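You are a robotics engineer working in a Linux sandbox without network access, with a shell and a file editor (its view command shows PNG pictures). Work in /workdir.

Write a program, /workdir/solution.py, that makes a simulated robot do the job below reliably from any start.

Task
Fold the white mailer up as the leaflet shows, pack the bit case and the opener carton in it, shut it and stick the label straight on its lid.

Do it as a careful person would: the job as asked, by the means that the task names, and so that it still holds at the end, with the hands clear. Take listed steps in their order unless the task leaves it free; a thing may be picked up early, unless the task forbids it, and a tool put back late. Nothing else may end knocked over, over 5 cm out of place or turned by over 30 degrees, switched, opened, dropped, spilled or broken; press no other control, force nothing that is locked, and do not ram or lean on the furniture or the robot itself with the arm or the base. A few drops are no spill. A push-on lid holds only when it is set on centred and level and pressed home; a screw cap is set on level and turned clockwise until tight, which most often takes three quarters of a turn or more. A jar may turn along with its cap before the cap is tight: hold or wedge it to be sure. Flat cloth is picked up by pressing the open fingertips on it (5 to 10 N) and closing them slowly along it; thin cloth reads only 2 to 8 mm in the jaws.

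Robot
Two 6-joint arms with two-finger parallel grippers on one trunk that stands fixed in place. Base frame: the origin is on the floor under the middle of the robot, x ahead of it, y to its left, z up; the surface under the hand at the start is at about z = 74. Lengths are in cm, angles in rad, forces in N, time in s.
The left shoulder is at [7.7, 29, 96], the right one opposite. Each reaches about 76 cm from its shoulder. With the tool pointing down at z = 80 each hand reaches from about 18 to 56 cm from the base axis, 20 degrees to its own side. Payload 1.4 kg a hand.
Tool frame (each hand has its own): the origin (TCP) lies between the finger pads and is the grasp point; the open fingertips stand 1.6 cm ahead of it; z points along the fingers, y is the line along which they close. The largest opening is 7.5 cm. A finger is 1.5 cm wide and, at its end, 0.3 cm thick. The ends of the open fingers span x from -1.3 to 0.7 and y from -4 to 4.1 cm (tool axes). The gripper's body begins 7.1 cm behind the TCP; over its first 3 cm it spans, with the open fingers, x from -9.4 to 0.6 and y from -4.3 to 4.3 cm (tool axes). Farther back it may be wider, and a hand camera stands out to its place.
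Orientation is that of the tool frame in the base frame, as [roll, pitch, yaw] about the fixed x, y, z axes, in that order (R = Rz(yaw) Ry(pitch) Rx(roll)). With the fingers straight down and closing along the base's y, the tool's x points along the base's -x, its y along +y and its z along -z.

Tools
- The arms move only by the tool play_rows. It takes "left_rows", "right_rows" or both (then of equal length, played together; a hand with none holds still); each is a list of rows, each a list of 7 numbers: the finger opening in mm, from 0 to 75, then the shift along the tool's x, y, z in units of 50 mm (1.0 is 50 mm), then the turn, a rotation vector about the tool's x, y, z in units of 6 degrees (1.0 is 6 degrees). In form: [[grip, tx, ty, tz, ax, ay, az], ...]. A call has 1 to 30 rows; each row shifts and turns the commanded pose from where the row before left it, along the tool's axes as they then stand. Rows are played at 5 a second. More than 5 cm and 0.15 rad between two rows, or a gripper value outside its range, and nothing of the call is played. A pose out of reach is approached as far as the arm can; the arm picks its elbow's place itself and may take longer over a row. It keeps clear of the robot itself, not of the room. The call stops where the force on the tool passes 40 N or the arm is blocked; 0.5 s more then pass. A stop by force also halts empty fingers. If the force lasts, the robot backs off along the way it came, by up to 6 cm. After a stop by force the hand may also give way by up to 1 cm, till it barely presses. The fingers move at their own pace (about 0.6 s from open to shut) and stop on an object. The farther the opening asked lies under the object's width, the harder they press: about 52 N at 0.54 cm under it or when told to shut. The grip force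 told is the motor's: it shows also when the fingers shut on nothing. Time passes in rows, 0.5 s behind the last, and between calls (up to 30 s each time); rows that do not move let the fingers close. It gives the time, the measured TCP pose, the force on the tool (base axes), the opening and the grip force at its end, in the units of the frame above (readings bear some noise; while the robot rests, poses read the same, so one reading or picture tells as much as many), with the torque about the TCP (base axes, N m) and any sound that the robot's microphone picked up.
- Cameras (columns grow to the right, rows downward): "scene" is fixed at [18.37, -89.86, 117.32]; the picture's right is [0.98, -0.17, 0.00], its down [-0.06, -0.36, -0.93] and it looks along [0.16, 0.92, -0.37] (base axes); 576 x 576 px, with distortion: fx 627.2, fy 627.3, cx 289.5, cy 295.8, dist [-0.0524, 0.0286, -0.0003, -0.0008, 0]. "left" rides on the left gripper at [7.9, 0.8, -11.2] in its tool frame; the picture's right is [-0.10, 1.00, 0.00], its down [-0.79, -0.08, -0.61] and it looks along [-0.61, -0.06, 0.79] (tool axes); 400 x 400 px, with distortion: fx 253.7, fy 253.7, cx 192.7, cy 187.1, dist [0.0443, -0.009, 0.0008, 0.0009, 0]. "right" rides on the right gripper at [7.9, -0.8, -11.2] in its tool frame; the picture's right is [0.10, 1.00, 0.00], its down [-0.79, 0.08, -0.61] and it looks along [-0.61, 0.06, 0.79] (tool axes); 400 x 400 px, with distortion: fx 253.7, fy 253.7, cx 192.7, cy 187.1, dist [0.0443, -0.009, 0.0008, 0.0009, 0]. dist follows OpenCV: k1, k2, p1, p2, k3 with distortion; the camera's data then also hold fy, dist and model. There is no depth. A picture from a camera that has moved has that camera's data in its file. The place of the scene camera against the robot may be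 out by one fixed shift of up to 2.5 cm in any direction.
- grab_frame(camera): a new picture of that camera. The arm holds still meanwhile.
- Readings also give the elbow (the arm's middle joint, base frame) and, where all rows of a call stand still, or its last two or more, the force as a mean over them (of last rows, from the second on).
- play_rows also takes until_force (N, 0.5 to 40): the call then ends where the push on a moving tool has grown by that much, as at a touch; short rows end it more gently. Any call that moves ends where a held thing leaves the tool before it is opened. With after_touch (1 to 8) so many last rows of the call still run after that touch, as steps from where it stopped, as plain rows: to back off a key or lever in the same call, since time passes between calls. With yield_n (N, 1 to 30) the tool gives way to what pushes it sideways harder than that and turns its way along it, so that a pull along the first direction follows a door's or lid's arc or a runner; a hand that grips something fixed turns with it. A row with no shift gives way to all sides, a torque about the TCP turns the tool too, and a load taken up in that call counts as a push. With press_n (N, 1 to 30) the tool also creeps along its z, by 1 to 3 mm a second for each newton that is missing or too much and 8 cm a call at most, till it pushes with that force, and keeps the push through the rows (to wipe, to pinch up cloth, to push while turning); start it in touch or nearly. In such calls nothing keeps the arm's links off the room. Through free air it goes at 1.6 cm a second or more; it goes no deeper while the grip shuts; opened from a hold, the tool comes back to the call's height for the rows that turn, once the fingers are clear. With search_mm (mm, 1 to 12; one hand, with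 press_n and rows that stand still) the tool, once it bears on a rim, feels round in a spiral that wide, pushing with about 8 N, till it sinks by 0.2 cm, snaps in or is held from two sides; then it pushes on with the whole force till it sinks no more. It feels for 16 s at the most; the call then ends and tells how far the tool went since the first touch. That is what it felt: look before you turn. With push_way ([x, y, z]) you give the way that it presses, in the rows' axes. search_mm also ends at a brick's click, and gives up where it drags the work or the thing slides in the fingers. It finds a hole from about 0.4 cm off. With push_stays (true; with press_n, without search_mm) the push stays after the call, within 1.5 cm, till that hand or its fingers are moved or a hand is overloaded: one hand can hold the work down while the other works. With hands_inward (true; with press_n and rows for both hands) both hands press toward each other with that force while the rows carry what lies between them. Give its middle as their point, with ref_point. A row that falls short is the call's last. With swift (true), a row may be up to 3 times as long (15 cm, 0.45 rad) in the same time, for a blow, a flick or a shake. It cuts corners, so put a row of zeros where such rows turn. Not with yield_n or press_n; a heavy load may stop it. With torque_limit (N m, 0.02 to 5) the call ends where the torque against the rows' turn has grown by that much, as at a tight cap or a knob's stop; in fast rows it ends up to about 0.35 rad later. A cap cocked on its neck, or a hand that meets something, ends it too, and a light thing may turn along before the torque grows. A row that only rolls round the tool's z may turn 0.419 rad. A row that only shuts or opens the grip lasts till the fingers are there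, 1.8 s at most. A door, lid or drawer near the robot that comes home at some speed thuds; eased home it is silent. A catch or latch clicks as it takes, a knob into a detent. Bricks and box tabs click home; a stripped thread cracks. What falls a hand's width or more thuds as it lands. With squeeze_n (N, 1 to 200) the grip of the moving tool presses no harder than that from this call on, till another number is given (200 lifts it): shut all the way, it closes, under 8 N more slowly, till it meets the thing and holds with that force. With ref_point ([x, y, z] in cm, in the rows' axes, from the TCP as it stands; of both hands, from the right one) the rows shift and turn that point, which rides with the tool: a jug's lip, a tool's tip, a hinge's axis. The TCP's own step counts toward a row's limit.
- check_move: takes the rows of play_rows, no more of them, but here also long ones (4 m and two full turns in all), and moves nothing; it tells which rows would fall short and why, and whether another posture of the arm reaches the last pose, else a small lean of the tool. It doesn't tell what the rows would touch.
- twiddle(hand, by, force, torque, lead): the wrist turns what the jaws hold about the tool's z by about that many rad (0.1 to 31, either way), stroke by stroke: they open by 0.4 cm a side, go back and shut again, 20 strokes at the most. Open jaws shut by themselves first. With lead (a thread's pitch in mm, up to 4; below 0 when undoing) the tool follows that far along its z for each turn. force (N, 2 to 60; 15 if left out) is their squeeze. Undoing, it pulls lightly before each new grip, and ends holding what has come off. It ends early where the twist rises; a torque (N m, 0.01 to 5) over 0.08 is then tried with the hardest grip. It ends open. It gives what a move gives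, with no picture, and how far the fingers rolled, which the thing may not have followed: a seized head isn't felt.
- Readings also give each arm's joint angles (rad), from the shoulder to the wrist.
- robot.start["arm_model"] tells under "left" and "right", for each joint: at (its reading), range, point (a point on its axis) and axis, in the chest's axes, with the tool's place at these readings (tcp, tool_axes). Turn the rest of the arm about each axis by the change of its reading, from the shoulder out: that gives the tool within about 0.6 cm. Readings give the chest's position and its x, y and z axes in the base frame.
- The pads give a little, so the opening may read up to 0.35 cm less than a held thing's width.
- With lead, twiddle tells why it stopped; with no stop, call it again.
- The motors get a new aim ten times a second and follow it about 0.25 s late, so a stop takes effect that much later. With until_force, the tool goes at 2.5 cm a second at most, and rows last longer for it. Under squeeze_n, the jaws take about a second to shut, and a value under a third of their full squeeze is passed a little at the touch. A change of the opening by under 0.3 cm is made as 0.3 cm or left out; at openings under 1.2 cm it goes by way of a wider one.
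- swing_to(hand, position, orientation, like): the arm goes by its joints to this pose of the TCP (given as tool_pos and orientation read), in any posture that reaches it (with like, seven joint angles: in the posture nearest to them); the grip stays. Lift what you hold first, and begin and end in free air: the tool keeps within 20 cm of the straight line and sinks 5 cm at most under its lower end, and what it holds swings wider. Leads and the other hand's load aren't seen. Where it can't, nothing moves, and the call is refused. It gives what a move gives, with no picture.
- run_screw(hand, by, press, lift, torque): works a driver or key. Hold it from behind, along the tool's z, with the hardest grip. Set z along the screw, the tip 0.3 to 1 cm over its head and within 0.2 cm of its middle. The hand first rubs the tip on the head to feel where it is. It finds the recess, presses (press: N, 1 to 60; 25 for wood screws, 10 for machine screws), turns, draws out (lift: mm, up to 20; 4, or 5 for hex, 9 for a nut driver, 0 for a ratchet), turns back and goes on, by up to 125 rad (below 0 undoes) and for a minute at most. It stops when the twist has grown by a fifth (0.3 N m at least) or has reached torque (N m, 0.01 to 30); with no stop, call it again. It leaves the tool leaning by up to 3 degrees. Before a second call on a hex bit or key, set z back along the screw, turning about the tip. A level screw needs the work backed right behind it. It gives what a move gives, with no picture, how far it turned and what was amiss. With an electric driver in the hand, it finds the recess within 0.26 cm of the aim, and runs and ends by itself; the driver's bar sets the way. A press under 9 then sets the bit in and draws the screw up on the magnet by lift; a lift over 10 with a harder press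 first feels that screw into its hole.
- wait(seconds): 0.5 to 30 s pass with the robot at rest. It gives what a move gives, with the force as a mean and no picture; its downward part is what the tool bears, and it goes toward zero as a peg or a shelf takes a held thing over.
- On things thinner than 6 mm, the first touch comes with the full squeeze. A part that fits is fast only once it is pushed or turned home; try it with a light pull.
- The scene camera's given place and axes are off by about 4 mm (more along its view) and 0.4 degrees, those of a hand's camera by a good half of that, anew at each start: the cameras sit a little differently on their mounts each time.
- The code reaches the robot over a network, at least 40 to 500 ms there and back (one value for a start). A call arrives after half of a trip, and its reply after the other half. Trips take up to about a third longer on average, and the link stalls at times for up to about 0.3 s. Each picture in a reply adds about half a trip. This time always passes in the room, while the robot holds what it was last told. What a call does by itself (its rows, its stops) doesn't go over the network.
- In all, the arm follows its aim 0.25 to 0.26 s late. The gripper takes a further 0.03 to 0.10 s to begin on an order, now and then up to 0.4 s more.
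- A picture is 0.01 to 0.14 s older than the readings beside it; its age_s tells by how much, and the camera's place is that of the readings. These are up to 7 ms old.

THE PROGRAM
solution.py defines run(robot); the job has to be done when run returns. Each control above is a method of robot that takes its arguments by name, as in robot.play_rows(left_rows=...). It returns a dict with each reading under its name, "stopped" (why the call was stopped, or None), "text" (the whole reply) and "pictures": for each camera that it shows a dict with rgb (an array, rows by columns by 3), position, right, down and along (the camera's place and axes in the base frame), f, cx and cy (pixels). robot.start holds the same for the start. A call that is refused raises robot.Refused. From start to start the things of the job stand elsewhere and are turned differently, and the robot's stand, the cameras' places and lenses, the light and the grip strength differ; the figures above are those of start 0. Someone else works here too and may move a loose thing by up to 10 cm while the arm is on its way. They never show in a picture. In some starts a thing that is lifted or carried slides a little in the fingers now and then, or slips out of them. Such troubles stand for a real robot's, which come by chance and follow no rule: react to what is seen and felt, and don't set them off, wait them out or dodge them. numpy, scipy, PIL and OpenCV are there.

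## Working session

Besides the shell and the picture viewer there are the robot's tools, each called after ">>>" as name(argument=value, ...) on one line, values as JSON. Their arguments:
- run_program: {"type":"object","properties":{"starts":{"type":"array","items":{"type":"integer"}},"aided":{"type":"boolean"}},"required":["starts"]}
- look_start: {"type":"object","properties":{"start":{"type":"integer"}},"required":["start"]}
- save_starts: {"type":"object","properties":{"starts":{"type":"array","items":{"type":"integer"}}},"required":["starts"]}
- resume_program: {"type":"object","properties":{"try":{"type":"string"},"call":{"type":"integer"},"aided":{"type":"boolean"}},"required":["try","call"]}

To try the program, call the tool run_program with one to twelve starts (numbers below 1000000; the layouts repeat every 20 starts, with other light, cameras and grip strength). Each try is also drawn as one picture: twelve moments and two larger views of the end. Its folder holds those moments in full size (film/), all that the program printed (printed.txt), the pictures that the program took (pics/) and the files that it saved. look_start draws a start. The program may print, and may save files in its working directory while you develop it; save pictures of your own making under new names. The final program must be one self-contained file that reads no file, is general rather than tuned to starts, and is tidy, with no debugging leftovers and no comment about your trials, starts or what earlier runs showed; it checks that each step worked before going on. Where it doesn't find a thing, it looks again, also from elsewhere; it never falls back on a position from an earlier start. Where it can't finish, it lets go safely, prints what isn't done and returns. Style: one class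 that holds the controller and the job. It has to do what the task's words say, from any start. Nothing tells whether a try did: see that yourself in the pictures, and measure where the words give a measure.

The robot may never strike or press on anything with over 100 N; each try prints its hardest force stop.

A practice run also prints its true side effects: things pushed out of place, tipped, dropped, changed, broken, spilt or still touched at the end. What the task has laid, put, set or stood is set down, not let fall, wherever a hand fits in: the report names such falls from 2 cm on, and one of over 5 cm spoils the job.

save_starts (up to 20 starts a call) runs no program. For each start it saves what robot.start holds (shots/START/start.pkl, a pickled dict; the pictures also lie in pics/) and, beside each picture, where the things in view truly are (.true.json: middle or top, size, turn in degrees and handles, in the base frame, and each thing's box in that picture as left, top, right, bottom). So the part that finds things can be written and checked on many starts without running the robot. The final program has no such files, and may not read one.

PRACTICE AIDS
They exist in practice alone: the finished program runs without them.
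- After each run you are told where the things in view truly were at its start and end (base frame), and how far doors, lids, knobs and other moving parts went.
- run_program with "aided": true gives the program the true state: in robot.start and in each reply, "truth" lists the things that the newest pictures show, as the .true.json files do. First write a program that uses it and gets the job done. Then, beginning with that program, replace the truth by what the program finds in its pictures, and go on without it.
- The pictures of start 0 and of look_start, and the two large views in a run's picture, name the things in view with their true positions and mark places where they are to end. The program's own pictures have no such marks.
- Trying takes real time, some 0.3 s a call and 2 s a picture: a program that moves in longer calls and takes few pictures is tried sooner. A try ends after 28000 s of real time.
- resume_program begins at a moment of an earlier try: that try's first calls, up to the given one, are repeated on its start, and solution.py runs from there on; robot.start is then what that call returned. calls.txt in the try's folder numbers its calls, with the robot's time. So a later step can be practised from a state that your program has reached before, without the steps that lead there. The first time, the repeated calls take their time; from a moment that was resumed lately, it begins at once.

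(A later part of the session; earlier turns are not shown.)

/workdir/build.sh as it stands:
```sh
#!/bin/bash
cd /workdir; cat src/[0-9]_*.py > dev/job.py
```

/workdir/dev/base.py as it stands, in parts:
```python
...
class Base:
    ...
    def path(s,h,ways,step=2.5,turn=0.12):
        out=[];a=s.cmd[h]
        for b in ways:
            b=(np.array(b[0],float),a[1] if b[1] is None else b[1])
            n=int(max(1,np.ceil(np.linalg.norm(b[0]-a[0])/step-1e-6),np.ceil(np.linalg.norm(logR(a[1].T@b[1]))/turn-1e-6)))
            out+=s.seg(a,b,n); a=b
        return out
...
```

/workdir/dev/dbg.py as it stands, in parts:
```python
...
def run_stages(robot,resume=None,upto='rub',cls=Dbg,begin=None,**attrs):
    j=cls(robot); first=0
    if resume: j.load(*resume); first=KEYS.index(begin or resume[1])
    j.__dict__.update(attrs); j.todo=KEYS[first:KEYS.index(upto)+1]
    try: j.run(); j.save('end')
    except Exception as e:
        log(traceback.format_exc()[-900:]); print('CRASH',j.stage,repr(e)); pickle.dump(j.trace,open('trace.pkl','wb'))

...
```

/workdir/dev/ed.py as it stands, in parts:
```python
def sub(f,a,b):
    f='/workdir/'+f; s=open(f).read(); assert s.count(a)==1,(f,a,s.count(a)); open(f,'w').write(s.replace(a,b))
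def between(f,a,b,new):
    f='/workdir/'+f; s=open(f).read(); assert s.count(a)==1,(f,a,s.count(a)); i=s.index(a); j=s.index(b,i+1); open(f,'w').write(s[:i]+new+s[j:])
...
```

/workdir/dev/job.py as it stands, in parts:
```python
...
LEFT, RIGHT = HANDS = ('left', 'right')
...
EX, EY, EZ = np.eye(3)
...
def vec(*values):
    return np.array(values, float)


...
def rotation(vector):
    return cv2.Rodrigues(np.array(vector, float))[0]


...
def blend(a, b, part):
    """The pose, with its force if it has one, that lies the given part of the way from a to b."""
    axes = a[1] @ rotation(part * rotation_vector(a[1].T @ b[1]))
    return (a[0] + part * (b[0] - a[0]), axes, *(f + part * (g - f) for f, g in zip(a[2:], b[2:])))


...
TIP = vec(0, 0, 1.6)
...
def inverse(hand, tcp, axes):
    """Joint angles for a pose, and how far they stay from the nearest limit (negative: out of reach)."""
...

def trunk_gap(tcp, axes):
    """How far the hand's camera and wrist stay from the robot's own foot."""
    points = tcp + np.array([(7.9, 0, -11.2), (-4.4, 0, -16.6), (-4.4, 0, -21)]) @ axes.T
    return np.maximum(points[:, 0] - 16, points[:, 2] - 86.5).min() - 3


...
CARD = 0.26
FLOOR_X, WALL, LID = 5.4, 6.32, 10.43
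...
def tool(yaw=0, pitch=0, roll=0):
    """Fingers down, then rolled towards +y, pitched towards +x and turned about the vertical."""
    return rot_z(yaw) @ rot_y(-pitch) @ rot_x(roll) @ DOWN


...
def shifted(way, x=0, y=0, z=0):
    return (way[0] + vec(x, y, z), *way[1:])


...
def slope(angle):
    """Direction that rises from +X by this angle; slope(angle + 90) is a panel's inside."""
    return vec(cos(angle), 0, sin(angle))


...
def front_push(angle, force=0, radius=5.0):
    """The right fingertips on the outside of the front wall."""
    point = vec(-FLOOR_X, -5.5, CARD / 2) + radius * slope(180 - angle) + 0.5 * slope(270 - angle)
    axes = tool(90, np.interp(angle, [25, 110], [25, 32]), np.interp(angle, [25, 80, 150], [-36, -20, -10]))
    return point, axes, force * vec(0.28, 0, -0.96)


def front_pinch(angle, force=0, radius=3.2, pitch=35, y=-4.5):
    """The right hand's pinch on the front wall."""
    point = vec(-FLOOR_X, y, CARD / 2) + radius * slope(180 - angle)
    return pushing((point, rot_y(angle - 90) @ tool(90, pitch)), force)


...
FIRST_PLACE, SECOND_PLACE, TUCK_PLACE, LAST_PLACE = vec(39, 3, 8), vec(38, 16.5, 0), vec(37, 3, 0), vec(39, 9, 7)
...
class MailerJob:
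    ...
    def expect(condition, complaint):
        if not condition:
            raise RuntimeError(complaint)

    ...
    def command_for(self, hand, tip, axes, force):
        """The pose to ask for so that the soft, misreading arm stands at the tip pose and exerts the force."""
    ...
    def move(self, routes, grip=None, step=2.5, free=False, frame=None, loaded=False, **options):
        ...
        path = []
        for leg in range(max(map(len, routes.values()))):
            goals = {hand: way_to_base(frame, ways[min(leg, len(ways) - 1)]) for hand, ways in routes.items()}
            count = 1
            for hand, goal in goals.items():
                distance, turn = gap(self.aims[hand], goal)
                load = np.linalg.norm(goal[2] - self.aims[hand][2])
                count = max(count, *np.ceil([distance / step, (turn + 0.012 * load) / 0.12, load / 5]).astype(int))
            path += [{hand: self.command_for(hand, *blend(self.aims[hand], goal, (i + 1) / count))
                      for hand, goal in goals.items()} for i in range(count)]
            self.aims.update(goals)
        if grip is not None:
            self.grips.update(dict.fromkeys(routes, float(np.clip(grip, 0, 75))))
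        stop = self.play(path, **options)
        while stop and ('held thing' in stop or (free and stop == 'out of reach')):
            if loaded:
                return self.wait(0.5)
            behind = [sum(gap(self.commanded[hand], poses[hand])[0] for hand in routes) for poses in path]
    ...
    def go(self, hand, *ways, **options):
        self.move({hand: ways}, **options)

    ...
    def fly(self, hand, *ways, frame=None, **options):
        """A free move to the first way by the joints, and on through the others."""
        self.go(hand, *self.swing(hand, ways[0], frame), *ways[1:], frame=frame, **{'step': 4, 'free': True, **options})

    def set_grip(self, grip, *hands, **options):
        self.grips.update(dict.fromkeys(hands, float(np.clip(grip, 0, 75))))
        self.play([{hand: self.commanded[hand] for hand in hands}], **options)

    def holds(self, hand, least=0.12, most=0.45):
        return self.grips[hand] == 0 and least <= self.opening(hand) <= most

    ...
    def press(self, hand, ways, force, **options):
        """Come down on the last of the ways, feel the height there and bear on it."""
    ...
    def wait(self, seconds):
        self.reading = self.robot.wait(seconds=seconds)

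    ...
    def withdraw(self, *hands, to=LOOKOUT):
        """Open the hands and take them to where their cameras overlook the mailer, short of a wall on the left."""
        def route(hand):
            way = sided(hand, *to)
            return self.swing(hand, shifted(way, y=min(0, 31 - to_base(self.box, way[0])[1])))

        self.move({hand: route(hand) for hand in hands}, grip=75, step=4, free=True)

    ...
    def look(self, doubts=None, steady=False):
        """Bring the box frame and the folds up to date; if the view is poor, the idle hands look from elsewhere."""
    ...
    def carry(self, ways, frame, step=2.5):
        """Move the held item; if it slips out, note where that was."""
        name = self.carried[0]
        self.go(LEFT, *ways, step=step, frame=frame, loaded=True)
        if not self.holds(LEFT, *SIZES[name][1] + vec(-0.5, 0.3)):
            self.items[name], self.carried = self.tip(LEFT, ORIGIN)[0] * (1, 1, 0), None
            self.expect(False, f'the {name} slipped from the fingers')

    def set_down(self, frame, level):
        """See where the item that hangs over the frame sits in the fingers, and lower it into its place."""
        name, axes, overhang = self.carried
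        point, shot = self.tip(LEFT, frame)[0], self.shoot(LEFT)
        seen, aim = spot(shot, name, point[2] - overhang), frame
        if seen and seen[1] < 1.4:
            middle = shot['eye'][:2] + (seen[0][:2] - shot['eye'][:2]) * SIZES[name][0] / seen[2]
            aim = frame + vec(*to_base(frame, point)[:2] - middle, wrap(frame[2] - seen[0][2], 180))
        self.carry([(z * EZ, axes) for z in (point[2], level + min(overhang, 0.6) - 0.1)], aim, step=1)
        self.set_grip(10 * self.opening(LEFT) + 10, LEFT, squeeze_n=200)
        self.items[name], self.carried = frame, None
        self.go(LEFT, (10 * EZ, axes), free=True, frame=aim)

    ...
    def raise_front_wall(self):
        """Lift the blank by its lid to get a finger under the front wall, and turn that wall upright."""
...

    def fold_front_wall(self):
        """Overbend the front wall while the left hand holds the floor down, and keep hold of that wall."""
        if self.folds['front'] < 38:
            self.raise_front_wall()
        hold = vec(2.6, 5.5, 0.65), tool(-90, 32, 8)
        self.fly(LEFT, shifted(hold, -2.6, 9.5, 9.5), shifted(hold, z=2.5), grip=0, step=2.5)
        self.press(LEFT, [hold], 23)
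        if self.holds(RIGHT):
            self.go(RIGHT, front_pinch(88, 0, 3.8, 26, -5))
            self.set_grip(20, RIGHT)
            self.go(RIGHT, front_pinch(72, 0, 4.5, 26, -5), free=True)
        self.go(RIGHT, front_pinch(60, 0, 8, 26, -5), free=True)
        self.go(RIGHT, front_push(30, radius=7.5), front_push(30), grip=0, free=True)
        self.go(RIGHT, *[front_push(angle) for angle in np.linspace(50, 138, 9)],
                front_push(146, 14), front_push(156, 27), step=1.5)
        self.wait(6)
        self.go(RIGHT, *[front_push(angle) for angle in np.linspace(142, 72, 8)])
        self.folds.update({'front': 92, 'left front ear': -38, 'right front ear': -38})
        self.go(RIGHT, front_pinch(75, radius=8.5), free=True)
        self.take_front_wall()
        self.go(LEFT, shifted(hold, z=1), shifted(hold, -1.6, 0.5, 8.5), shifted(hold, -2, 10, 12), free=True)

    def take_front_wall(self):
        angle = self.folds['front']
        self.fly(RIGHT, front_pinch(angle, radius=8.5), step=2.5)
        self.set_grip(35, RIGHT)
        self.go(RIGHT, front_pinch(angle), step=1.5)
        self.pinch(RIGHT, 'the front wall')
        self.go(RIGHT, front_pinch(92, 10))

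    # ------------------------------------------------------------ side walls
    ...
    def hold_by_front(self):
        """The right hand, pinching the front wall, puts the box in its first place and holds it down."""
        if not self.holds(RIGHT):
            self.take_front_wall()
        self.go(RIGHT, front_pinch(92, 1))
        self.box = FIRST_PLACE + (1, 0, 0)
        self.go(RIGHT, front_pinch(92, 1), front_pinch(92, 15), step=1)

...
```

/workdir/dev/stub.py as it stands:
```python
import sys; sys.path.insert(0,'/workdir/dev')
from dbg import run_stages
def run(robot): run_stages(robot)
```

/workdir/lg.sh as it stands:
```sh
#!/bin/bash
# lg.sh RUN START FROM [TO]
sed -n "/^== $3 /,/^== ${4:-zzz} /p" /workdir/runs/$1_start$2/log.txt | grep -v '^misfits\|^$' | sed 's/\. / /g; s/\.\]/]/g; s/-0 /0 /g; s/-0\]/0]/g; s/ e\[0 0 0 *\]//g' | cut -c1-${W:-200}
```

```bash
cd /workdir && W=230 ./lg.sh 132 207 case carton | head -30; echo; W=230 ./lg.sh 132 207 front left | tail -18
```

```text
190 [286] fold_front_wall:1442 L[2.6 5.7 0.5] e[0 0.2 0.3] F[-2 1 8] o0.0 | back 89
191 [288] fold_front_wall:1442 L[2.1 5.9 0.1] e[-0.5 0.4 -0.4] F[-3 1 25] o0.0 
192 [289] fold_front_wall:1444 R[-5.6 -5.3 4.1] e[0 -0.3 0.1] F[-5 -6 2] o0.26 | front 88
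193 [291] fold_front_wall:1445 R[-5.8 -5.4 4 ] e[-0.3 -0.4 0.1] F[0 0 1] o1.98 | front 77
194 [292] fold_front_wall:1446 R[-7.1 -5.2 4.1] e[-0.3 -0.2 -0.3] F[3 2 -2] o1.95 | front 60
195 [293] fold_front_wall:1447 R[-9.3 -5 6.9] e[0.1 0 -0.2] F[1 2 1] o1.95 | front 50
196 [295] fold_front_wall:1448 R[-9.9 -5.5 2.3] e[0.1 0 0.1] F[-2 -2 2] o0.0 
197 [299] fold_front_wall:1449 R[-3.1 -6.4 1.6] e[-2.1 -0.9 -1 ] F[-8 0 24] o0.0 | front 143 Lfe -14 Rfe -14
198 [306] fold_front_wall:1451 | front 147 Lfe -28 Rfe -28
199 [309] fold_front_wall:1452 R[-7.5 -5.4 4.7] e[-0.1 0.1 0 ] F[3 2 -2] o0.0 | front 86 Lfe -13 Rfe -13
200 [310] fold_front_wall:1454 R[-7.6 -4.3 8.5] e[0 0.2 0.2] F[2 2 -2] o0.0 
201 [312] take_front_wall:1460 R[-5.2 -4.5 8.8] e[0 0 0.2] F[-4 -2 1] o0.0 
202 [313] take_front_wall:1461 R[-5.2 -4.5 8.8] e[-0.1 0 0.2] F[0 0 0] o3.5 
203 [315] take_front_wall:1462 R[-5.2 -4.6 3.5] e[0.1 -0.1 0.2] F[-1 1 2] o3.5 
204 [316] take_front_wall:1463 R[-5.1 -4.6 3.3] e[0.2 -0.1 0 ] F[2 1 0] o0.23 | front 92
205 [317] take_front_wall:1464 R[-5.2 -4.7 3.1] e[0.1 -0.2 -0.2] F[-2 0 11] o0.23 
206 [321] fold_front_wall:1456 L[0.3 15.7 12.7] e[-0.3 0.2 0 ] F[2 -3 0] o0.0 
== left call 206
```

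```bash
cd /workdir && grep -n '^==\|^!!!!' runs/132_start207/log.txt; grep -B8 -A3 '^!!!!' runs/132_start207/log.txt | cut -c1-230 | head -60
```

```text
1:== prepare call 0
12:== clear call 19
27:!!!! FAIL make room a move was stopped (stopped in row 5 (left hand): the force on the tool passed its limit at 55 N (the readings are from after the stop); the commanded pose is now the measured one) ['clear_table:1266', 'set_down:1245']
29:!!!! FAIL make room the bit case slipped from the fingers ['let_go:1924']
49:== square call 63
77:== back call 108
128:== front call 170
163:== left call 206
218:== right call 268
273:== end call 330
28 [37] pick:1215 L[2. 37.3 11.6] e[-0.3 -0.2 -0. ] F[6 0 0] o7.49 
found bit case [36.7 23.1 77.8] error [-0.0, -0.4] -0.5 pictures 1
30 [42] pick:1217 L[-1.1 37.4 3.4] e[-0.3 -0.1 0.2] F[-1 0 2] o7.49 
32 [44] pick:1219 L[-0.5 37.5 0.8] e[0.2 0. 0.1] F[0 -1 1] o7.49 
34 [47] pick:1221 L[-0.4 37.5 0.8] e[0.3 0. 0.1] F[0 -1 1] o4.79 
35 [48] pick:1223 L[-0.5 37.6 3.4] e[0.2 0.1 -0.3] F[0 0 -4] o4.79 
36 [52] clear_table:1265 L[-3.3 49.2 3.5] e[-0.1 -0. -0.2] F[3 0 -2] o4.79 
38 [54] set_down:1245 L[-3.5 49.3 2.2] e[0. 0. 0.] F[-1 1 7] o4.59  !! stopped in row 5 (left hand): the force on the tool passed its limit at 55 N (the readings are from after the stop); the commanded pose is now the measured one
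!!!! FAIL make room a move was stopped (stopped in row 5 (left hand): the force on the tool passed its limit at 55 N (the readings are from after the stop); the commanded pose is now the measured one) ['clear_table:1266', 'set_dow
40 [56] let_go:1924 L[-3.8 49.4 10. ] e[-0.2 0.1 -0. ] F[0 0 0] o2.48 
!!!! FAIL make room the bit case slipped from the fingers ['let_go:1924']
42 [58] back_out:1050 L[-3.9 49.4 10. ] e[-0.2 -0. 0. ] F[0 0 0] o0.33 
43 [59] back_out:1052 L[-3.9 49.3 10. ] e[-0.2 -0. 0. ] F[0 -1 0] o2.81 
44 [60] back_out:1055 L[-5.4 49.4 16.9] e[0.1 0.1 0.1] F[0 0 -1] o2.81 
```

```bash
cd /workdir/dev && python3 - <<'E'
from ed import *
sub(G,'''def trunk_gap(tcp, axes):''','''def within_reach(hand, tcp, axes):
    """The pose itself or, if it is out of reach, the pose leant a little about the fingertips."""
    tip = tcp + axes @ TIP

    def slack(turn):
        return inverse(hand, tip - turn @ TIP, turn)[1]

    for _ in range(10):
        if slack(axes) < 0:
            axes = max((rotation(0.035 * axis) @ axes for axis in (EX, EY, EZ, -EX, -EY, -EZ)), key=slack)
    return tip - axes @ TIP, axes


def trunk_gap(tcp, axes):''')
sub(C,'''            path += [{hand: self.command_for(hand, *blend(self.aims[hand], goal, (i + 1) / count))
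                      for hand, goal in goals.items()} for i in range(count)]''',
'''            path += [{hand: within_reach(hand, *self.command_for(hand, *blend(self.aims[hand], goal, (i + 1) / count)))
                      for hand, goal in goals.items()} for i in range(count)]''')
sub(S,'''        self.carry([(z * EZ, axes) for z in (point[2], level + min(overhang, 0.6) - 0.1)], aim, step=1)
''','''        self.carry([(z * EZ, axes) for z in (point[2], level + 3.7)], aim, step=1)
        with contextlib.suppress(RuntimeError):
            self.go(LEFT, ((level + min(overhang, 0.6) - 0.1) * EZ, axes), step=0.3, frame=aim,
                    loaded=True, until_force=15)
''')
sub(S,'''and lower it into its place."""''','''and lower it till it is in place."""''')
between(S,'''    def fold_front_wall(self):''','''    def take_front_wall(self):''','''    def fold_front_wall(self):
        """Overbend the front wall while the left hand holds the floor down."""
        if self.folds['front'] < 38:
            self.raise_front_wall()
        elif (np.abs(self.box - FIRST_PLACE) > (2.2, 4, 8)).any():
            self.hold_by_front()
            self.withdraw(LEFT)
            self.look()
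        hold = vec(2.6, 1, 0.65), tool(-90, 42, 8)
        self.fly(LEFT, shifted(hold, -2.6, 12, 9.5), shifted(hold, -0.5, 1, 2.5), grip=0, step=2.5)
        self.press(LEFT, [hold], 23)
        if self.holds(RIGHT):
            self.go(RIGHT, front_pinch(88, 0, 3.8, 26, -5))
            self.set_grip(20, RIGHT)
            self.go(RIGHT, front_pinch(72, 0, 4.5, 26, -5), free=True)
        self.go(RIGHT, front_pinch(60, 0, 8, 26, -5), free=True)
        self.go(RIGHT, front_push(30, radius=7.5), front_push(30), grip=0, free=True)
        self.go(RIGHT, *[front_push(angle) for angle in np.linspace(50, 138, 9)],
                front_push(146, 14), front_push(156, 27), step=1.5)
        self.wait(6)
        bent = self.tip(RIGHT)[0][2] > 0.7
        self.go(RIGHT, *[front_push(angle) for angle in np.linspace(142, 72, 8)])
        self.go(RIGHT, front_pinch(75, radius=8.5), free=True)
        self.go(LEFT, shifted(hold, z=1), shifted(hold, -1.6, 4, 8.5), shifted(hold, -2, 14, 12), free=True)
        self.folds.update({'front': 92, 'left front ear': -38, 'right front ear': -38} if bent else {'front': 55})
        self.withdraw(*HANDS)
        self.look({'front': (40, 55, 70, 92)})
        self.expect(self.folds['front'] > 75, 'the front wall springs back')

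''')
sub(G,"point = vec(-FLOOR_X, -5.5, CARD / 2) + radius * slope(180 - angle) + 0.5","point = vec(-FLOOR_X, -4, CARD / 2) + radius * slope(180 - angle) + 0.5")
sub(G,"force * vec(0.28, 0, -0.96)","force * vec(0.36, 0, -0.93)")
E
cd /workdir && cat dev/ed.py && ./build.sh && grep -n "def fold_front_wall" -A3 dev/job.py | head; grep -n "def take_front_wall" dev/job.py; ls runs | tail -8; ls runs/130_start100 | head -30
```

```text
def sub(f,a,b):
    f='/workdir/'+f; s=open(f).read(); assert s.count(a)==1,(f,a,s.count(a)); open(f,'w').write(s.replace(a,b))
def between(f,a,b,new):
    f='/workdir/'+f; s=open(f).read(); assert s.count(a)==1,(f,a,s.count(a)); i=s.index(a); j=s.index(b,i+1); open(f,'w').write(s[:i]+new+s[j:])
G,V,C,S='src/1_geometry.py','src/2_vision.py','src/3_control.py','src/4_steps.py'
1452:    def fold_front_wall(self):
1453-        """Overbend the front wall while the left hand holds the floor down."""
1454-        if self.folds['front'] < 38:
1455-            self.raise_front_wall()
1481:    def take_front_wall(self):
131_start210
131_start211
132_start201
132_start207
132_start208
133_start201
134_start201
135_start201
calls.txt
ck_back.pkl
ck_carton.pkl
ck_case.pkl
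ck_clear.pkl
ck_end.pkl
ck_front.pkl
ck_label.pkl
ck_left.pkl
ck_peel.pkl
ck_prepare.pkl
ck_right.pkl
ck_rub.pkl
ck_shut.pkl
ck_square.pkl
ck_tuck.pkl
ck_wings.pkl
done_492.pkl
done_511.pkl
fail_053.pkl
fail_386.pkl
film
film.png
find_025.pkl
find_029.pkl
find_031.pkl
find_044.pkl
find_059.pkl
find_061.pkl
find_063.pkl
```

```bash
cd /workdir/dev && python3 - <<'E'
from ed import *
sub(S,"hold = vec(2.6, 1, 0.65), tool(-90, 42, 8)","hold = vec(2.6, 2, 0.65), tool(-90, 40, 8)")
sub(G,"point = vec(-FLOOR_X, -4, CARD / 2) + radius * slope(180 - angle) + 0.5","point = vec(-FLOOR_X, -3.5, CARD / 2) + radius * slope(180 - angle) + 0.5")
sub(G,"np.interp(angle, [25, 110], [25, 32])","np.interp(angle, [25, 110], [25, 38])")
E
cd /workdir && ./build.sh && cat > solution.py <<'E'
import sys; sys.path.insert(0,'/workdir/dev')
from dbg import *
class W(Watch): watch=('fold_front_wall',)
def run(robot): run_stages(robot,resume=('132_start207','front'),upto='left',cls=W)
E
```

```text
(no output)
```

>>> resume_program(try="132_start207", call=170, aided=true)

```text
start 207: the program ran to its end; ended at 428 s after 112 calls; force stops 1, the hardest at 55 N; side effects: swap box front is still touched; picture: runs/136_start207/film.png
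truly, at the start (base frame, cm): white mailer middle [35.2, -14.4, 74.1], turned -94.0 degrees; bit case middle [37.1, 23.4, 74.9], turned -102.0 degrees; white mailer inside top [35.6, -14.4, 74.3], turned -94.0 degrees; opener carton middle [48.1, 13.2, 74.9], turned 125.0 degrees; label middle [46.0, -46.6, 81.5], turned -105.0 degrees; white mailer right outer wall middle [34.4, -26.8, 74.1], turned to -0.0 degrees (shut 90.0, open 0.0); white mailer right front ear middle [26.1, -25.2, 74.1], turned to -0.0 degrees (shut 90.0, open 0.0); white mailer right wall top middle [34.1, -30.3, 74.1], turned to 0.0 degrees (shut 90.0, open 0.0); white mailer front wall middle [26.7, -13.8, 74.1], turned to 0.0 degrees (shut 90.0, open 0.0); white mailer right back ear middle [42.8, -26.3, 74.1], turned to 0.0 degrees (shut 90.0, open 0.0); white mailer right inner wall middle [33.9, -33.7, 74.1], turned to 0.0 degrees (shut 90.0, open 0.0); white mailer back wall middle [43.7, -14.9, 74.1], turned to -0.0 degrees (shut 90.0, open 0.0); white mailer left inner wall middle [36.5, 5.0, 74.1], turned to 0.0 degrees (shut 90.0, open 0.0); white mailer left front ear middle [27.6, -2.5, 74.1], turned to -0.0 degrees (shut 90.0, open 0.0); white mailer left wall top middle [36.3, 1.6, 74.1], turned to 0.0 degrees (shut 90.0, open 0.0); white mailer right lid wing middle [51.4, -26.0, 74.1], turned to 0.0 degrees (shut 90.0, open 0.0)
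truly, at the end (base frame, cm): white mailer middle [41.5, 4.2, 74.2], turned -82.0 degrees; bit case middle [34.9, 35.2, 74.9], turned 180.0 degrees; white mailer inside top [41.9, 4.3, 74.4], turned -82.0 degrees; opener carton middle [51.6, 35.3, 74.9], turned 179.0 degrees; label middle [46.0, -46.6, 81.5], turned -105.0 degrees; white mailer right front ear middle [36.6, -7.7, 77.2], turned to -26.8 degrees (shut 90.0, open 0.0); white mailer front wall middle [36.1, 3.4, 77.3], turned to 90.7 degrees (shut 90.0, open 0.0); white mailer right outer wall middle [43.2, -8.2, 74.3], turned to 0.6 degrees (shut 90.0, open 0.0); white mailer right wall top middle [43.7, -11.6, 74.3], turned to 0.1 degrees (shut 90.0, open 0.0); white mailer back wall middle [47.2, 5.0, 77.4], turned to 82.8 degrees (shut 90.0, open 0.0); white mailer right back ear middle [50.2, -5.5, 77.1], turned to -40.3 degrees (shut 90.0, open 0.0); white mailer right inner wall middle [44.2, -15.0, 74.3], turned to 0.0 degrees (shut 90.0, open 0.0); white mailer left inner wall middle [40.2, 12.8, 77.5], turned to 100.1 degrees (shut 90.0, open 0.0); white mailer left lid wing middle [48.4, 15.8, 85.2], turned to 10.8 degrees (shut 90.0, open 0.0); white mailer left wall top middle [40.1, 13.1, 80.6], turned to 79.1 degrees (shut 90.0, open 0.0); white mailer left outer wall middle [40.1, 13.5, 77.4], turned to 89.6 degrees (shut 90.0, open 0.0)
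truly, parts that move: white mailer right outer wall turns from 90 (shut) to 0 (open) degrees: -0 at the start, -0 to 1.8 on the way, 0.6 at the end; white mailer right front ear turns from 90 (shut) to 0 (open) degrees: -0 at the start, -66.8 to 1.8 on the way, -26.8 at the end; white mailer right wall top turns from 90 (shut) to 0 (open) degrees: 0 at the start, 0 to 0.1 on the way, 0.1 at the end; white mailer front wall turns from 90 (shut) to 0 (open) degrees: 0 at the start, 0 to 157.6 on the way, 90.7 at the end; white mailer right back ear turns from 90 (shut) to 0 (open) degrees: 0 at the start, -77 to 0 on the way, -40.3 at the end; white mailer right inner wall turns from 90 (shut) to 0 (open) degrees: 0 at the start, 0 to 0 on the way, 0 at the end; white mailer back wall turns from 90 (shut) to 0 (open) degrees: -0 at the start, -0 to 162.5 on the way, 82.8 at the end; white mailer left inner wall turns from 90 (shut) to 0 (open) degrees: 0 at the start, 0 to 119 on the way, 100.1 at the end
```

```bash
cd /workdir && W=230 ./lg.sh 136 207 front left | tail -24; W=230 ./lg.sh 136 207 left | head -14
```

```text
179 [271] raise_front_wall:1442 R[-7.6 -5.1 2.6] e[-0.2 -0.1 -0.3] F[0 0 3] o2.51 | back 108 box[ 1.4  0.3 -0.2]t8
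180 [273] raise_front_wall:1442 R[-7.2 -4.7 3.1] e[0.5 0.3 0.7] F[-1 -1 4] o0.26 | front 40 back 99 lid -25 box[1.2 0.8 0 ]t2
181 [274] raise_front_wall:1444 L[7.3 6.7 12.5] e[0.1 0.2 -0.1] F[-4 1 0] o4.46 | back 93 Lwing 11 box[1.2 0.8 0 ]t2
182 [277] raise_front_wall:1445 R[-4.5 -4.8 3.8] e[0.9 0.2 0.4] F[-3 -2 19] o0.26 | front 86 back 91
183 [278] raise_front_wall:1446 L[7.2 15.6 15.1] e[0.1 0.1 -0.2] F[-1 1 -3] o4.46 
184 [281] raise_front_wall:1448 L[-0.9 21 14.9] e[0.1 0 -0.1] F[4 0 1] o7.46 
187 LOOK raise_front_wall:1450 [41.3 4.2 8.6] lid-24 Rbe-39 w0.02 305/330 ERR [0.2 0 0.1] 
189 [285] fold_front_wall:1461 L[2.2 3.1 3.5] e[0.1 0.1 0.4] F[-4 2 1] o0.0 | box[-0.2  0.1 0 ]
191 [286] fold_front_wall:1462 L[2.8 2 2.1] e[0.2 0 0 ] F[-2 2 1] o0.0 
193 [288] fold_front_wall:1462 L[2.6 2.1 0.5] e[0 0.1 0.3] F[-2 3 12] o0.0 
195 [290] fold_front_wall:1462 L[2.1 2.4 -0.1] e[-0.5 0.4 -0.6] F[-4 5 27] o0.0 
197 [291] fold_front_wall:1464 R[-5.5 -5.4 4.1] e[0 -0.4 0.1] F[-6 -7 4] o0.26 | front 88
199 [294] fold_front_wall:1465 R[-5.7 -5.5 4.1] e[-0.2 -0.5 0.1] F[-1 1 0] o1.98 | front 77
201 [295] fold_front_wall:1466 R[-7.2 -5.2 4.1] e[-0.4 -0.2 -0.3] F[3 1 -3] o1.95 | front 59
203 [297] fold_front_wall:1467 R[-9.3 -4.8 6.8] e[0.1 0.2 -0.3] F[3 3 -2] o1.95 | front 50
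205 [299] fold_front_wall:1468 R[-9.8 -3.6 2.4] e[0.2 -0.1 0.2] F[-2 -1 2] o0.0 
207 [303] fold_front_wall:1469 R[-2.6 -4.2 1.8] e[-1.6 -0.7 -0.8] F[-12 -1 26] o0.0 | front 147 Lfe -26 Rfe -26
208 [310] fold_front_wall:1471 | front 158 Lfe -67 Rfe -67
210 [313] fold_front_wall:1473 R[-7.5 -3.4 4.6] e[-0.1 0.1 -0.1] F[4 2 -2] o0.0 | front 92 back 90 Lfe -35 Rfe -35
212 [315] fold_front_wall:1474 R[-7.5 -4.4 8.4] e[0.1 0.1 0 ] F[0 0 -3] o0.0 
214 [319] fold_front_wall:1475 L[0.5 16 12.6] e[-0.1 0 0 ] F[-3 0 -1] o0.0 
216 [321] fold_front_wall:1477 L[-1.2 21 14.8] e[-0.2 0 -0.2] F[-1 0 -2] o7.49 R[-1.1 -20.7 15.3] e[-0.1 0.3 0.3] F[-5 0 -1] o7.49 
219 LOOK fold_front_wall:1478 [41.2 4.3 8.7] w0.02 473/525 ERR [0.1 0.1 -0.1] 
== left call 219
== left call 219
220 [326] take_front_wall:1483 R[-5.2 -4.8 8.6] e[0 -0.3 0 ] F[-4 -2 1] o7.49 
221 [327] take_front_wall:1484 R[-5.2 -4.9 8.6] e[0 -0.4 -0.1] F[-1 -1 1] o3.5 
222 [328] take_front_wall:1485 R[-5.1 -4.5 3.6] e[0.2 0 0.2] F[-1 -1 1] o3.5 
223 [329] take_front_wall:1486 R[-5.1 -4.6 3.5] e[0.2 -0.1 0.2] F[-2 -2 2] o0.23 
224 [330] take_front_wall:1487 R[-5.2 -4.7 3.4] e[0.1 -0.2 0 ] F[-2 -3 14] o0.23 
225 [332] hold_by_front:1622 R[-5.1 -4.6 3.5] e[0.2 -0.1 0.1] F[-4 -3 6] o0.23 
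226 [333] hold_by_front:1624 R[-4.3 -4 3.3] e[1 0.5 -0.1] F[1 3 15] o0.23 | front 89 box[1  1  1.2]
227 [335] fold_side:1601 L[-1.1 21.1 14.9] e[-0.1 0.1 -0.1] F[2 0 1] o7.49 
230 LOOK fold_side:1602 [40.8 4 9.2] front89 Rbe-38 w0.02 321/368 ERR [0 -0.1 0 ] 
231 [341] fold_ears:1504 L[10.9 11.7 2.2] e[0.1 0.1 0 ] F[-4 1 0] o0.0 | box[0.1 0.1 0 ]
232 [344] fold_ears:1506 L[3.5 6 2.6] e[-0.2 0.1 0.2] F[-2 2 4] o0.0 | back 80 Lbe 148
233 [349] fold_ears:1507 
234 [352] fold_ears:1508 L[3 15.5 5.4] e[0.1 0.1 0 ] F[0 -2 -3] o0.0 | Lbe 86
```

```bash
cd /workdir && cat > solution.py <<'E'
import sys; sys.path.insert(0,'/workdir/dev')
from dbg import *
class W(Watch): watch=('fold_front_wall',)
def run(robot): run_stages(robot,resume=('132_start201','front'),upto='left',cls=W)
E
```

```text
(no output)
```

>>> resume_program(try="132_start201", call=258, aided=true)

```text
start 201: the program ran to its end; ended at 565 s after 132 calls; force stops 0; side effects: swap box front is still touched; picture: runs/137_start201/film.png
truly, at the start (base frame, cm): white mailer middle [26.1, -4.1, 74.1], turned -115.0 degrees; bit case middle [33.3, 34.1, 74.9], turned 139.0 degrees; white mailer inside top [26.4, -4.3, 74.3], turned -115.0 degrees; opener carton middle [43.6, 26.9, 74.9], turned 86.0 degrees; label middle [39.2, -40.0, 81.5], turned -74.0 degrees; white mailer back wall middle [33.8, -7.8, 74.1], turned to -0.0 degrees (shut 90.0, open 0.0); white mailer right back ear middle [28.8, -18.0, 74.1], turned to 0.0 degrees (shut 90.0, open 0.0); white mailer lid middle [41.4, -11.4, 74.1], turned to -0.0 degrees (shut 90.0, open 0.0); white mailer right lid wing middle [36.8, -20.9, 74.1], turned to 0.0 degrees (shut 90.0, open 0.0); white mailer left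 wall top middle [32.9, 10.3, 74.1], turned to 0.0 degrees (shut 90.0, open 0.0); white mailer right outer wall middle [20.7, -15.4, 74.1], turned to -0.0 degrees (shut 90.0, open 0.0); white mailer left outer wall middle [31.4, 7.2, 74.1], turned to -0.0 degrees (shut 90.0, open 0.0); white mailer left inner wall middle [34.4, 13.4, 74.1], turned to 0.0 degrees (shut 90.0, open 0.0); white mailer left front ear middle [23.3, 9.8, 74.1], turned to -0.0 degrees (shut 90.0, open 0.0); white mailer left back ear middle [38.5, 2.6, 74.1], turned to 0.0 degrees (shut 90.0, open 0.0); white mailer right wall top middle [19.2, -18.5, 74.1], turned to 0.0 degrees (shut 90.0, open 0.0)
truly, at the end (base frame, cm): white mailer middle [40.9, 3.2, 74.1], turned -83.0 degrees; bit case middle [33.6, 39.3, 74.9], turned 180.0 degrees; white mailer inside top [41.3, 3.3, 74.3], turned -83.0 degrees; opener carton middle [48.5, 35.2, 74.9], turned 0.0 degrees; label middle [39.2, -40.0, 81.5], turned -74.0 degrees; white mailer front wall middle [35.5, 2.6, 77.3], turned to 89.7 degrees (shut 90.0, open 0.0); white mailer right front ear middle [35.7, -8.6, 77.2], turned to -29.7 degrees (shut 90.0, open 0.0); white mailer right outer wall middle [42.4, -9.2, 74.2], turned to 0.5 degrees (shut 90.0, open 0.0); white mailer back wall middle [46.6, 3.9, 77.3], turned to 82.7 degrees (shut 90.0, open 0.0); white mailer right wall top middle [42.8, -12.6, 74.2], turned to 1.0 degrees (shut 90.0, open 0.0); white mailer right back ear middle [49.4, -6.6, 76.9], turned to -39.6 degrees (shut 90.0, open 0.0); white mailer left inner wall middle [39.8, 11.8, 77.5], turned to 100.2 degrees (shut 90.0, open 0.0); white mailer left wall top middle [39.8, 12.2, 80.5], turned to 79.0 degrees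 (shut 90.0, open 0.0); white mailer right inner wall middle [43.2, -16.0, 74.4], turned to 1.0 degrees (shut 90.0, open 0.0); white mailer left outer wall middle [39.8, 12.5, 77.3], turned to 89.6 degrees (shut 90.0, open 0.0); white mailer left lid wing middle [48.1, 14.6, 85.1], turned to 13.0 degrees (shut 90.0, open 0.0)
truly, parts that move: white mailer back wall turns from 90 (shut) to 0 (open) degrees: -0 at the start, -0 to 161.7 on the way, 82.7 at the end; white mailer right back ear turns from 90 (shut) to 0 (open) degrees: 0 at the start, -75.4 to 0 on the way, -39.6 at the end; white mailer lid turns from 90 (shut) to 0 (open) degrees: -0 at the start, -54.3 to 22.1 on the way, -24.9 at the end; white mailer right lid wing turns from 90 (shut) to 0 (open) degrees: 0 at the start, 0 to 0 on the way, 0 at the end; white mailer left wall top turns from 90 (shut) to 0 (open) degrees: 0 at the start, 0 to 80.2 on the way, 79 at the end; white mailer right outer wall turns from 90 (shut) to 0 (open) degrees: -0 at the start, -0.1 to 4.7 on the way, 0.5 at the end; white mailer left outer wall turns from 90 (shut) to 0 (open) degrees: -0 at the start, -0 to 90.4 on the way, 89.6 at the end; white mailer left inner wall turns from 90 (shut) to 0 (open) degrees: 0 at the start, 0 to 118.6 on the way, 100.2 at the end
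Trying to fold the front wall: the right hand missed the front wall.
```

```bash
cd /workdir && W=210 ./lg.sh 137 201 front left | head -90
```

```text
== front call 258
259 [372] take_lid:1364 L[7.3 6.5 12.1] e[0.2 0 -0.2] F[-7 1 -1] o4.97 | box[-0.1  0.2 -0.1]
260 [374] take_lid:1365 L[7.2 6.4 12.1] e[0.1 -0.1 -0.2] F[-4 1 0] o0.21 | lid -23 Lwing 6
261 [377] raise_front_wall:1436 R[-9.6 -5.1 5.5] e[-0.1 -0.1 0.1] F[-1 -1 2] o7.5 
262 [378] raise_front_wall:1437 R[-9.6 -5.1 3.3] e[-0.2 -0.1 0.1] F[1 -1 3] o7.5 
263 [379] raise_front_wall:1438 L[7.4 6.4 18.7] e[0.3 -0.1 -0.4] F[0 0 -2] o0.24 | back 82 lid -26 box[ 0.1  2.6 -4.1]t16
264 [380] raise_front_wall:1439 R[-6.9 -5 3.4] e[-0.2 0 -0.2] F[-4 -1 5] o7.5 | back 87 lid -30 Rfe 6 box[ 1.4  2.8 -3.5]t16
265 [382] raise_front_wall:1440 L[7.2 6 13.7] e[0.1 -0.5 0.7] F[-5 3 5] o0.21 | back 100 Rfe 4 Router 5 box[ 0.5  1.5 -3.7]t5
266 [384] raise_front_wall:1442 R[-7 -5 3.2] F[1 0 3] o5.0 | box[ 0.5  1.4 -3.7]t5
267 [384] raise_front_wall:1442 R[-7.3 -5 2.7] e[0.1 0 -0.1] F[1 0 2] o2.5 | box[ 0.5  1.4 -3.7]t5
268 [386] raise_front_wall:1442 R[-7.6 -5.2 2.2] e[0.2 -0.2 -0.2] F[1 0 3] o0.0 | box[ 0.5  1.4 -3.7]t5
!!!! FAIL fold the front wall the right hand missed the front wall ['fold_front_wall:1455', 'raise_front_wall:1443']
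270 [387] back_out:1063 L[7.3 5.8 13.8] e[0.1 -0.1 0.1] F[6 1 2] o0.21 | box[ 0.5  1.3 -3.7]t4
271 [388] back_out:1065 L[7.3 5.8 13.8] e[0.1 -0.1 0.1] F[1 -1 -1] o2.71 | back 96 lid -28 Lwing 13 Rfe 1 Router 0
272 [390] back_out:1068 L[8.2 12.6 15.6] e[0.2 0 -0.2] F[-2 0 -1] o2.71 | back 93
273 [391] back_out:1063 R[-7.6 -5.3 2.1] e[0 -0.1 -0.1] F[1 0 1] o0.0 
274 [393] back_out:1068 R[-12.1 -8.3 14.9] e[0 -0.1 -0.1] F[1 0 -4] o0.0 
275 [396] review:1966 L[-0.9 20.9 14.9] e[0.1 -0.1 -0.1] F[5 0 1] o7.5 R[-1 -21.4 15.2] e[0 -0.4 0.2] F[-6 0 -2] o7.5 
278 LOOK review:1967 [40.6 4 5.3] Lwing14 w0.02 426/496 ERR [0.1 0 0.4] 
279 [399] take_lid:1363 L[7.4 17.6 14.6] e[0.1 0.1 0.3] F[-2 0 0] o7.5 | box[-0.1 0  -0.5]
280 [402] take_lid:1364 L[7.4 6.5 12.2] e[0.1 0 -0.1] F[-7 1 0] o7.5 
281 [403] take_lid:1365 L[7.3 6.5 12.2] e[0 0 -0.1] F[-3 0 0] o0.22 | lid -24 Lwing 5
282 [406] raise_front_wall:1436 R[-9.4 -4.9 5.3] e[0.1 0.1 0 ] F[2 1 2] o7.5 
283 [407] raise_front_wall:1437 R[-9.5 -5 3.2] F[0 -1 4] o7.5 
284 [409] raise_front_wall:1438 L[7.5 6.5 19.3] e[0.3 0 0.2] F[-2 1 -1] o0.22 | back 81 lid -25 box[ 1.9  0.1 -1.2]t19
285 [410] raise_front_wall:1439 R[-6.9 -4.9 3.4] e[-0.3 0.1 -0.2] F[-1 1 3] o7.5 | box[ 1.9  0.1 -1.2]t19
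286 [412] raise_front_wall:1440 L[8 6.4 12.9] e[0.7 -0.1 -0.2] F[2 0 0] o0.22 | back 103 lid -30 box[ 2.2  0  -0.9]
287 [413] raise_front_wall:1442 R[-7.3 -5 2.9] e[-0.2 0 -0.3] F[0 0 2] o5.0 | back 107 box[ 2.3  0  -0.9]t3
288 [414] raise_front_wall:1442 R[-7.6 -5 2.6] e[-0.1 0 -0.3] F[-1 -1 2] o2.51 | back 110 Lwing 4 box[ 2.1  0.1 -0.8]t7
289 [415] raise_front_wall:1442 R[-7.3 -4.7 3.2] e[0.4 0.3 0.7] F[1 1 1] o0.26 | front 41 back 98 lid -26 box[ 1.5  0.5 -0.4]t1
290 [417] raise_front_wall:1444 L[7.3 6.6 12.3] e[0 0.1 -0.3] F[4 0 0] o4.46 | back 93 Lwing 13 box[ 1.4  0.5 -0.4]t1
291 [419] raise_front_wall:1445 R[-4.2 -4.7 4 ] e[1.2 0.3 0.6] F[-2 -4 25] o0.26 | front 84 box[ 2.1  0.7 -0.4]
292 [421] raise_front_wall:1446 L[7.6 15.3 15.3] e[0.3 -0.2 0.1] F[7 0 1] o4.46 
293 [423] raise_front_wall:1448 L[-1.2 21.1 15 ] e[-0.2 0.1 0 ] F[3 0 0] o7.46 
296 LOOK raise_front_wall:1450 [42.7 5.3 5.3] front84 lid-25 w0.02 338/388 ERR [0.1 0.4 0.4] 
298 [427] fold_front_wall:1461 L[2 3.1 3 ] e[-0.1 0.1 -0.1] F[-4 2 2] o0.0 | box[-0.1 -0.4 -0.4]
300 [428] fold_front_wall:1462 L[2.6 2.1 2.1] e[0 0.1 0 ] F[-3 2 2] o0.0 
302 [430] fold_front_wall:1462 L[2.7 1.9 0.5] e[0.1 -0.1 0.3] F[-5 6 10] o0.0 | back 90
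304 [432] fold_front_wall:1462 L[2.5 2.2 0.1] e[-0.1 0.2 -0.4] F[-3 3 27] o0.0 
306 [433] fold_front_wall:1464 R[-5.8 -5.5 4.3] e[-0.2 -0.5 0.4] F[-4 -9 15] o0.26 | front 87
308 [435] fold_front_wall:1465 R[-5.9 -5.6 4.4] e[-0.4 -0.6 0.5] F[-1 0 0] o1.97 | front 77
310 [437] fold_front_wall:1466 R[-7.3 -5.1 4.2] e[-0.5 -0.1 -0.3] F[4 2 -3] o1.96 | front 60
312 [438] fold_front_wall:1467 R[-9.5 -5 7 ] e[-0.1 0 -0.1] F[3 2 -2] o1.95 | front 49
314 [440] fold_front_wall:1468 R[-9.8 -3.6 2.5] e[0.1 -0.1 0.3] F[-1 1 1] o0.0 
316 [444] fold_front_wall:1469 R[-1.9 -3.8 2 ] e[-0.9 -0.3 -0.6] F[-12 -3 27] o0.0 | front 150 Lfe -34 Rfe -34
317 [451] fold_front_wall:1471 | front 159 Lfe -72 Rfe -72
319 [454] fold_front_wall:1473 R[-7.4 -3.2 4.5] e[0 0.3 -0.2] F[3 2 -3] o0.0 | front 93 Lfe -40 Rfe -40
321 [456] fold_front_wall:1474 R[-7.4 -4.3 8.2] e[0.2 0.2 -0.1] F[0 0 -3] o0.0 
323 [459] fold_front_wall:1475 L[0.6 16 12.4] e[0 0 -0.3] F[2 -1 -1] o0.0 
325 [462] fold_front_wall:1477 L[-0.9 20.9 15 ] e[0.1 -0.1 0 ] F[-1 0 -2] o7.5 R[-0.6 -21 14.9] e[0.4 0 -0.1] F[1 1 0] o7.44 
328 LOOK fold_front_wall:1478 [42.7 5 5.4] back89 Lfe-41 Rfe-41 w0.02 450/490 ERR [0 0.1 0.5] 
== left call 328
```

```bash
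cd /workdir && cp dev/stub.py solution.py && df -h /workdir | tail -1 && du -sh runs
```

```text
/dev/vda        252G   13G   69G  15% /
11G	runs
```

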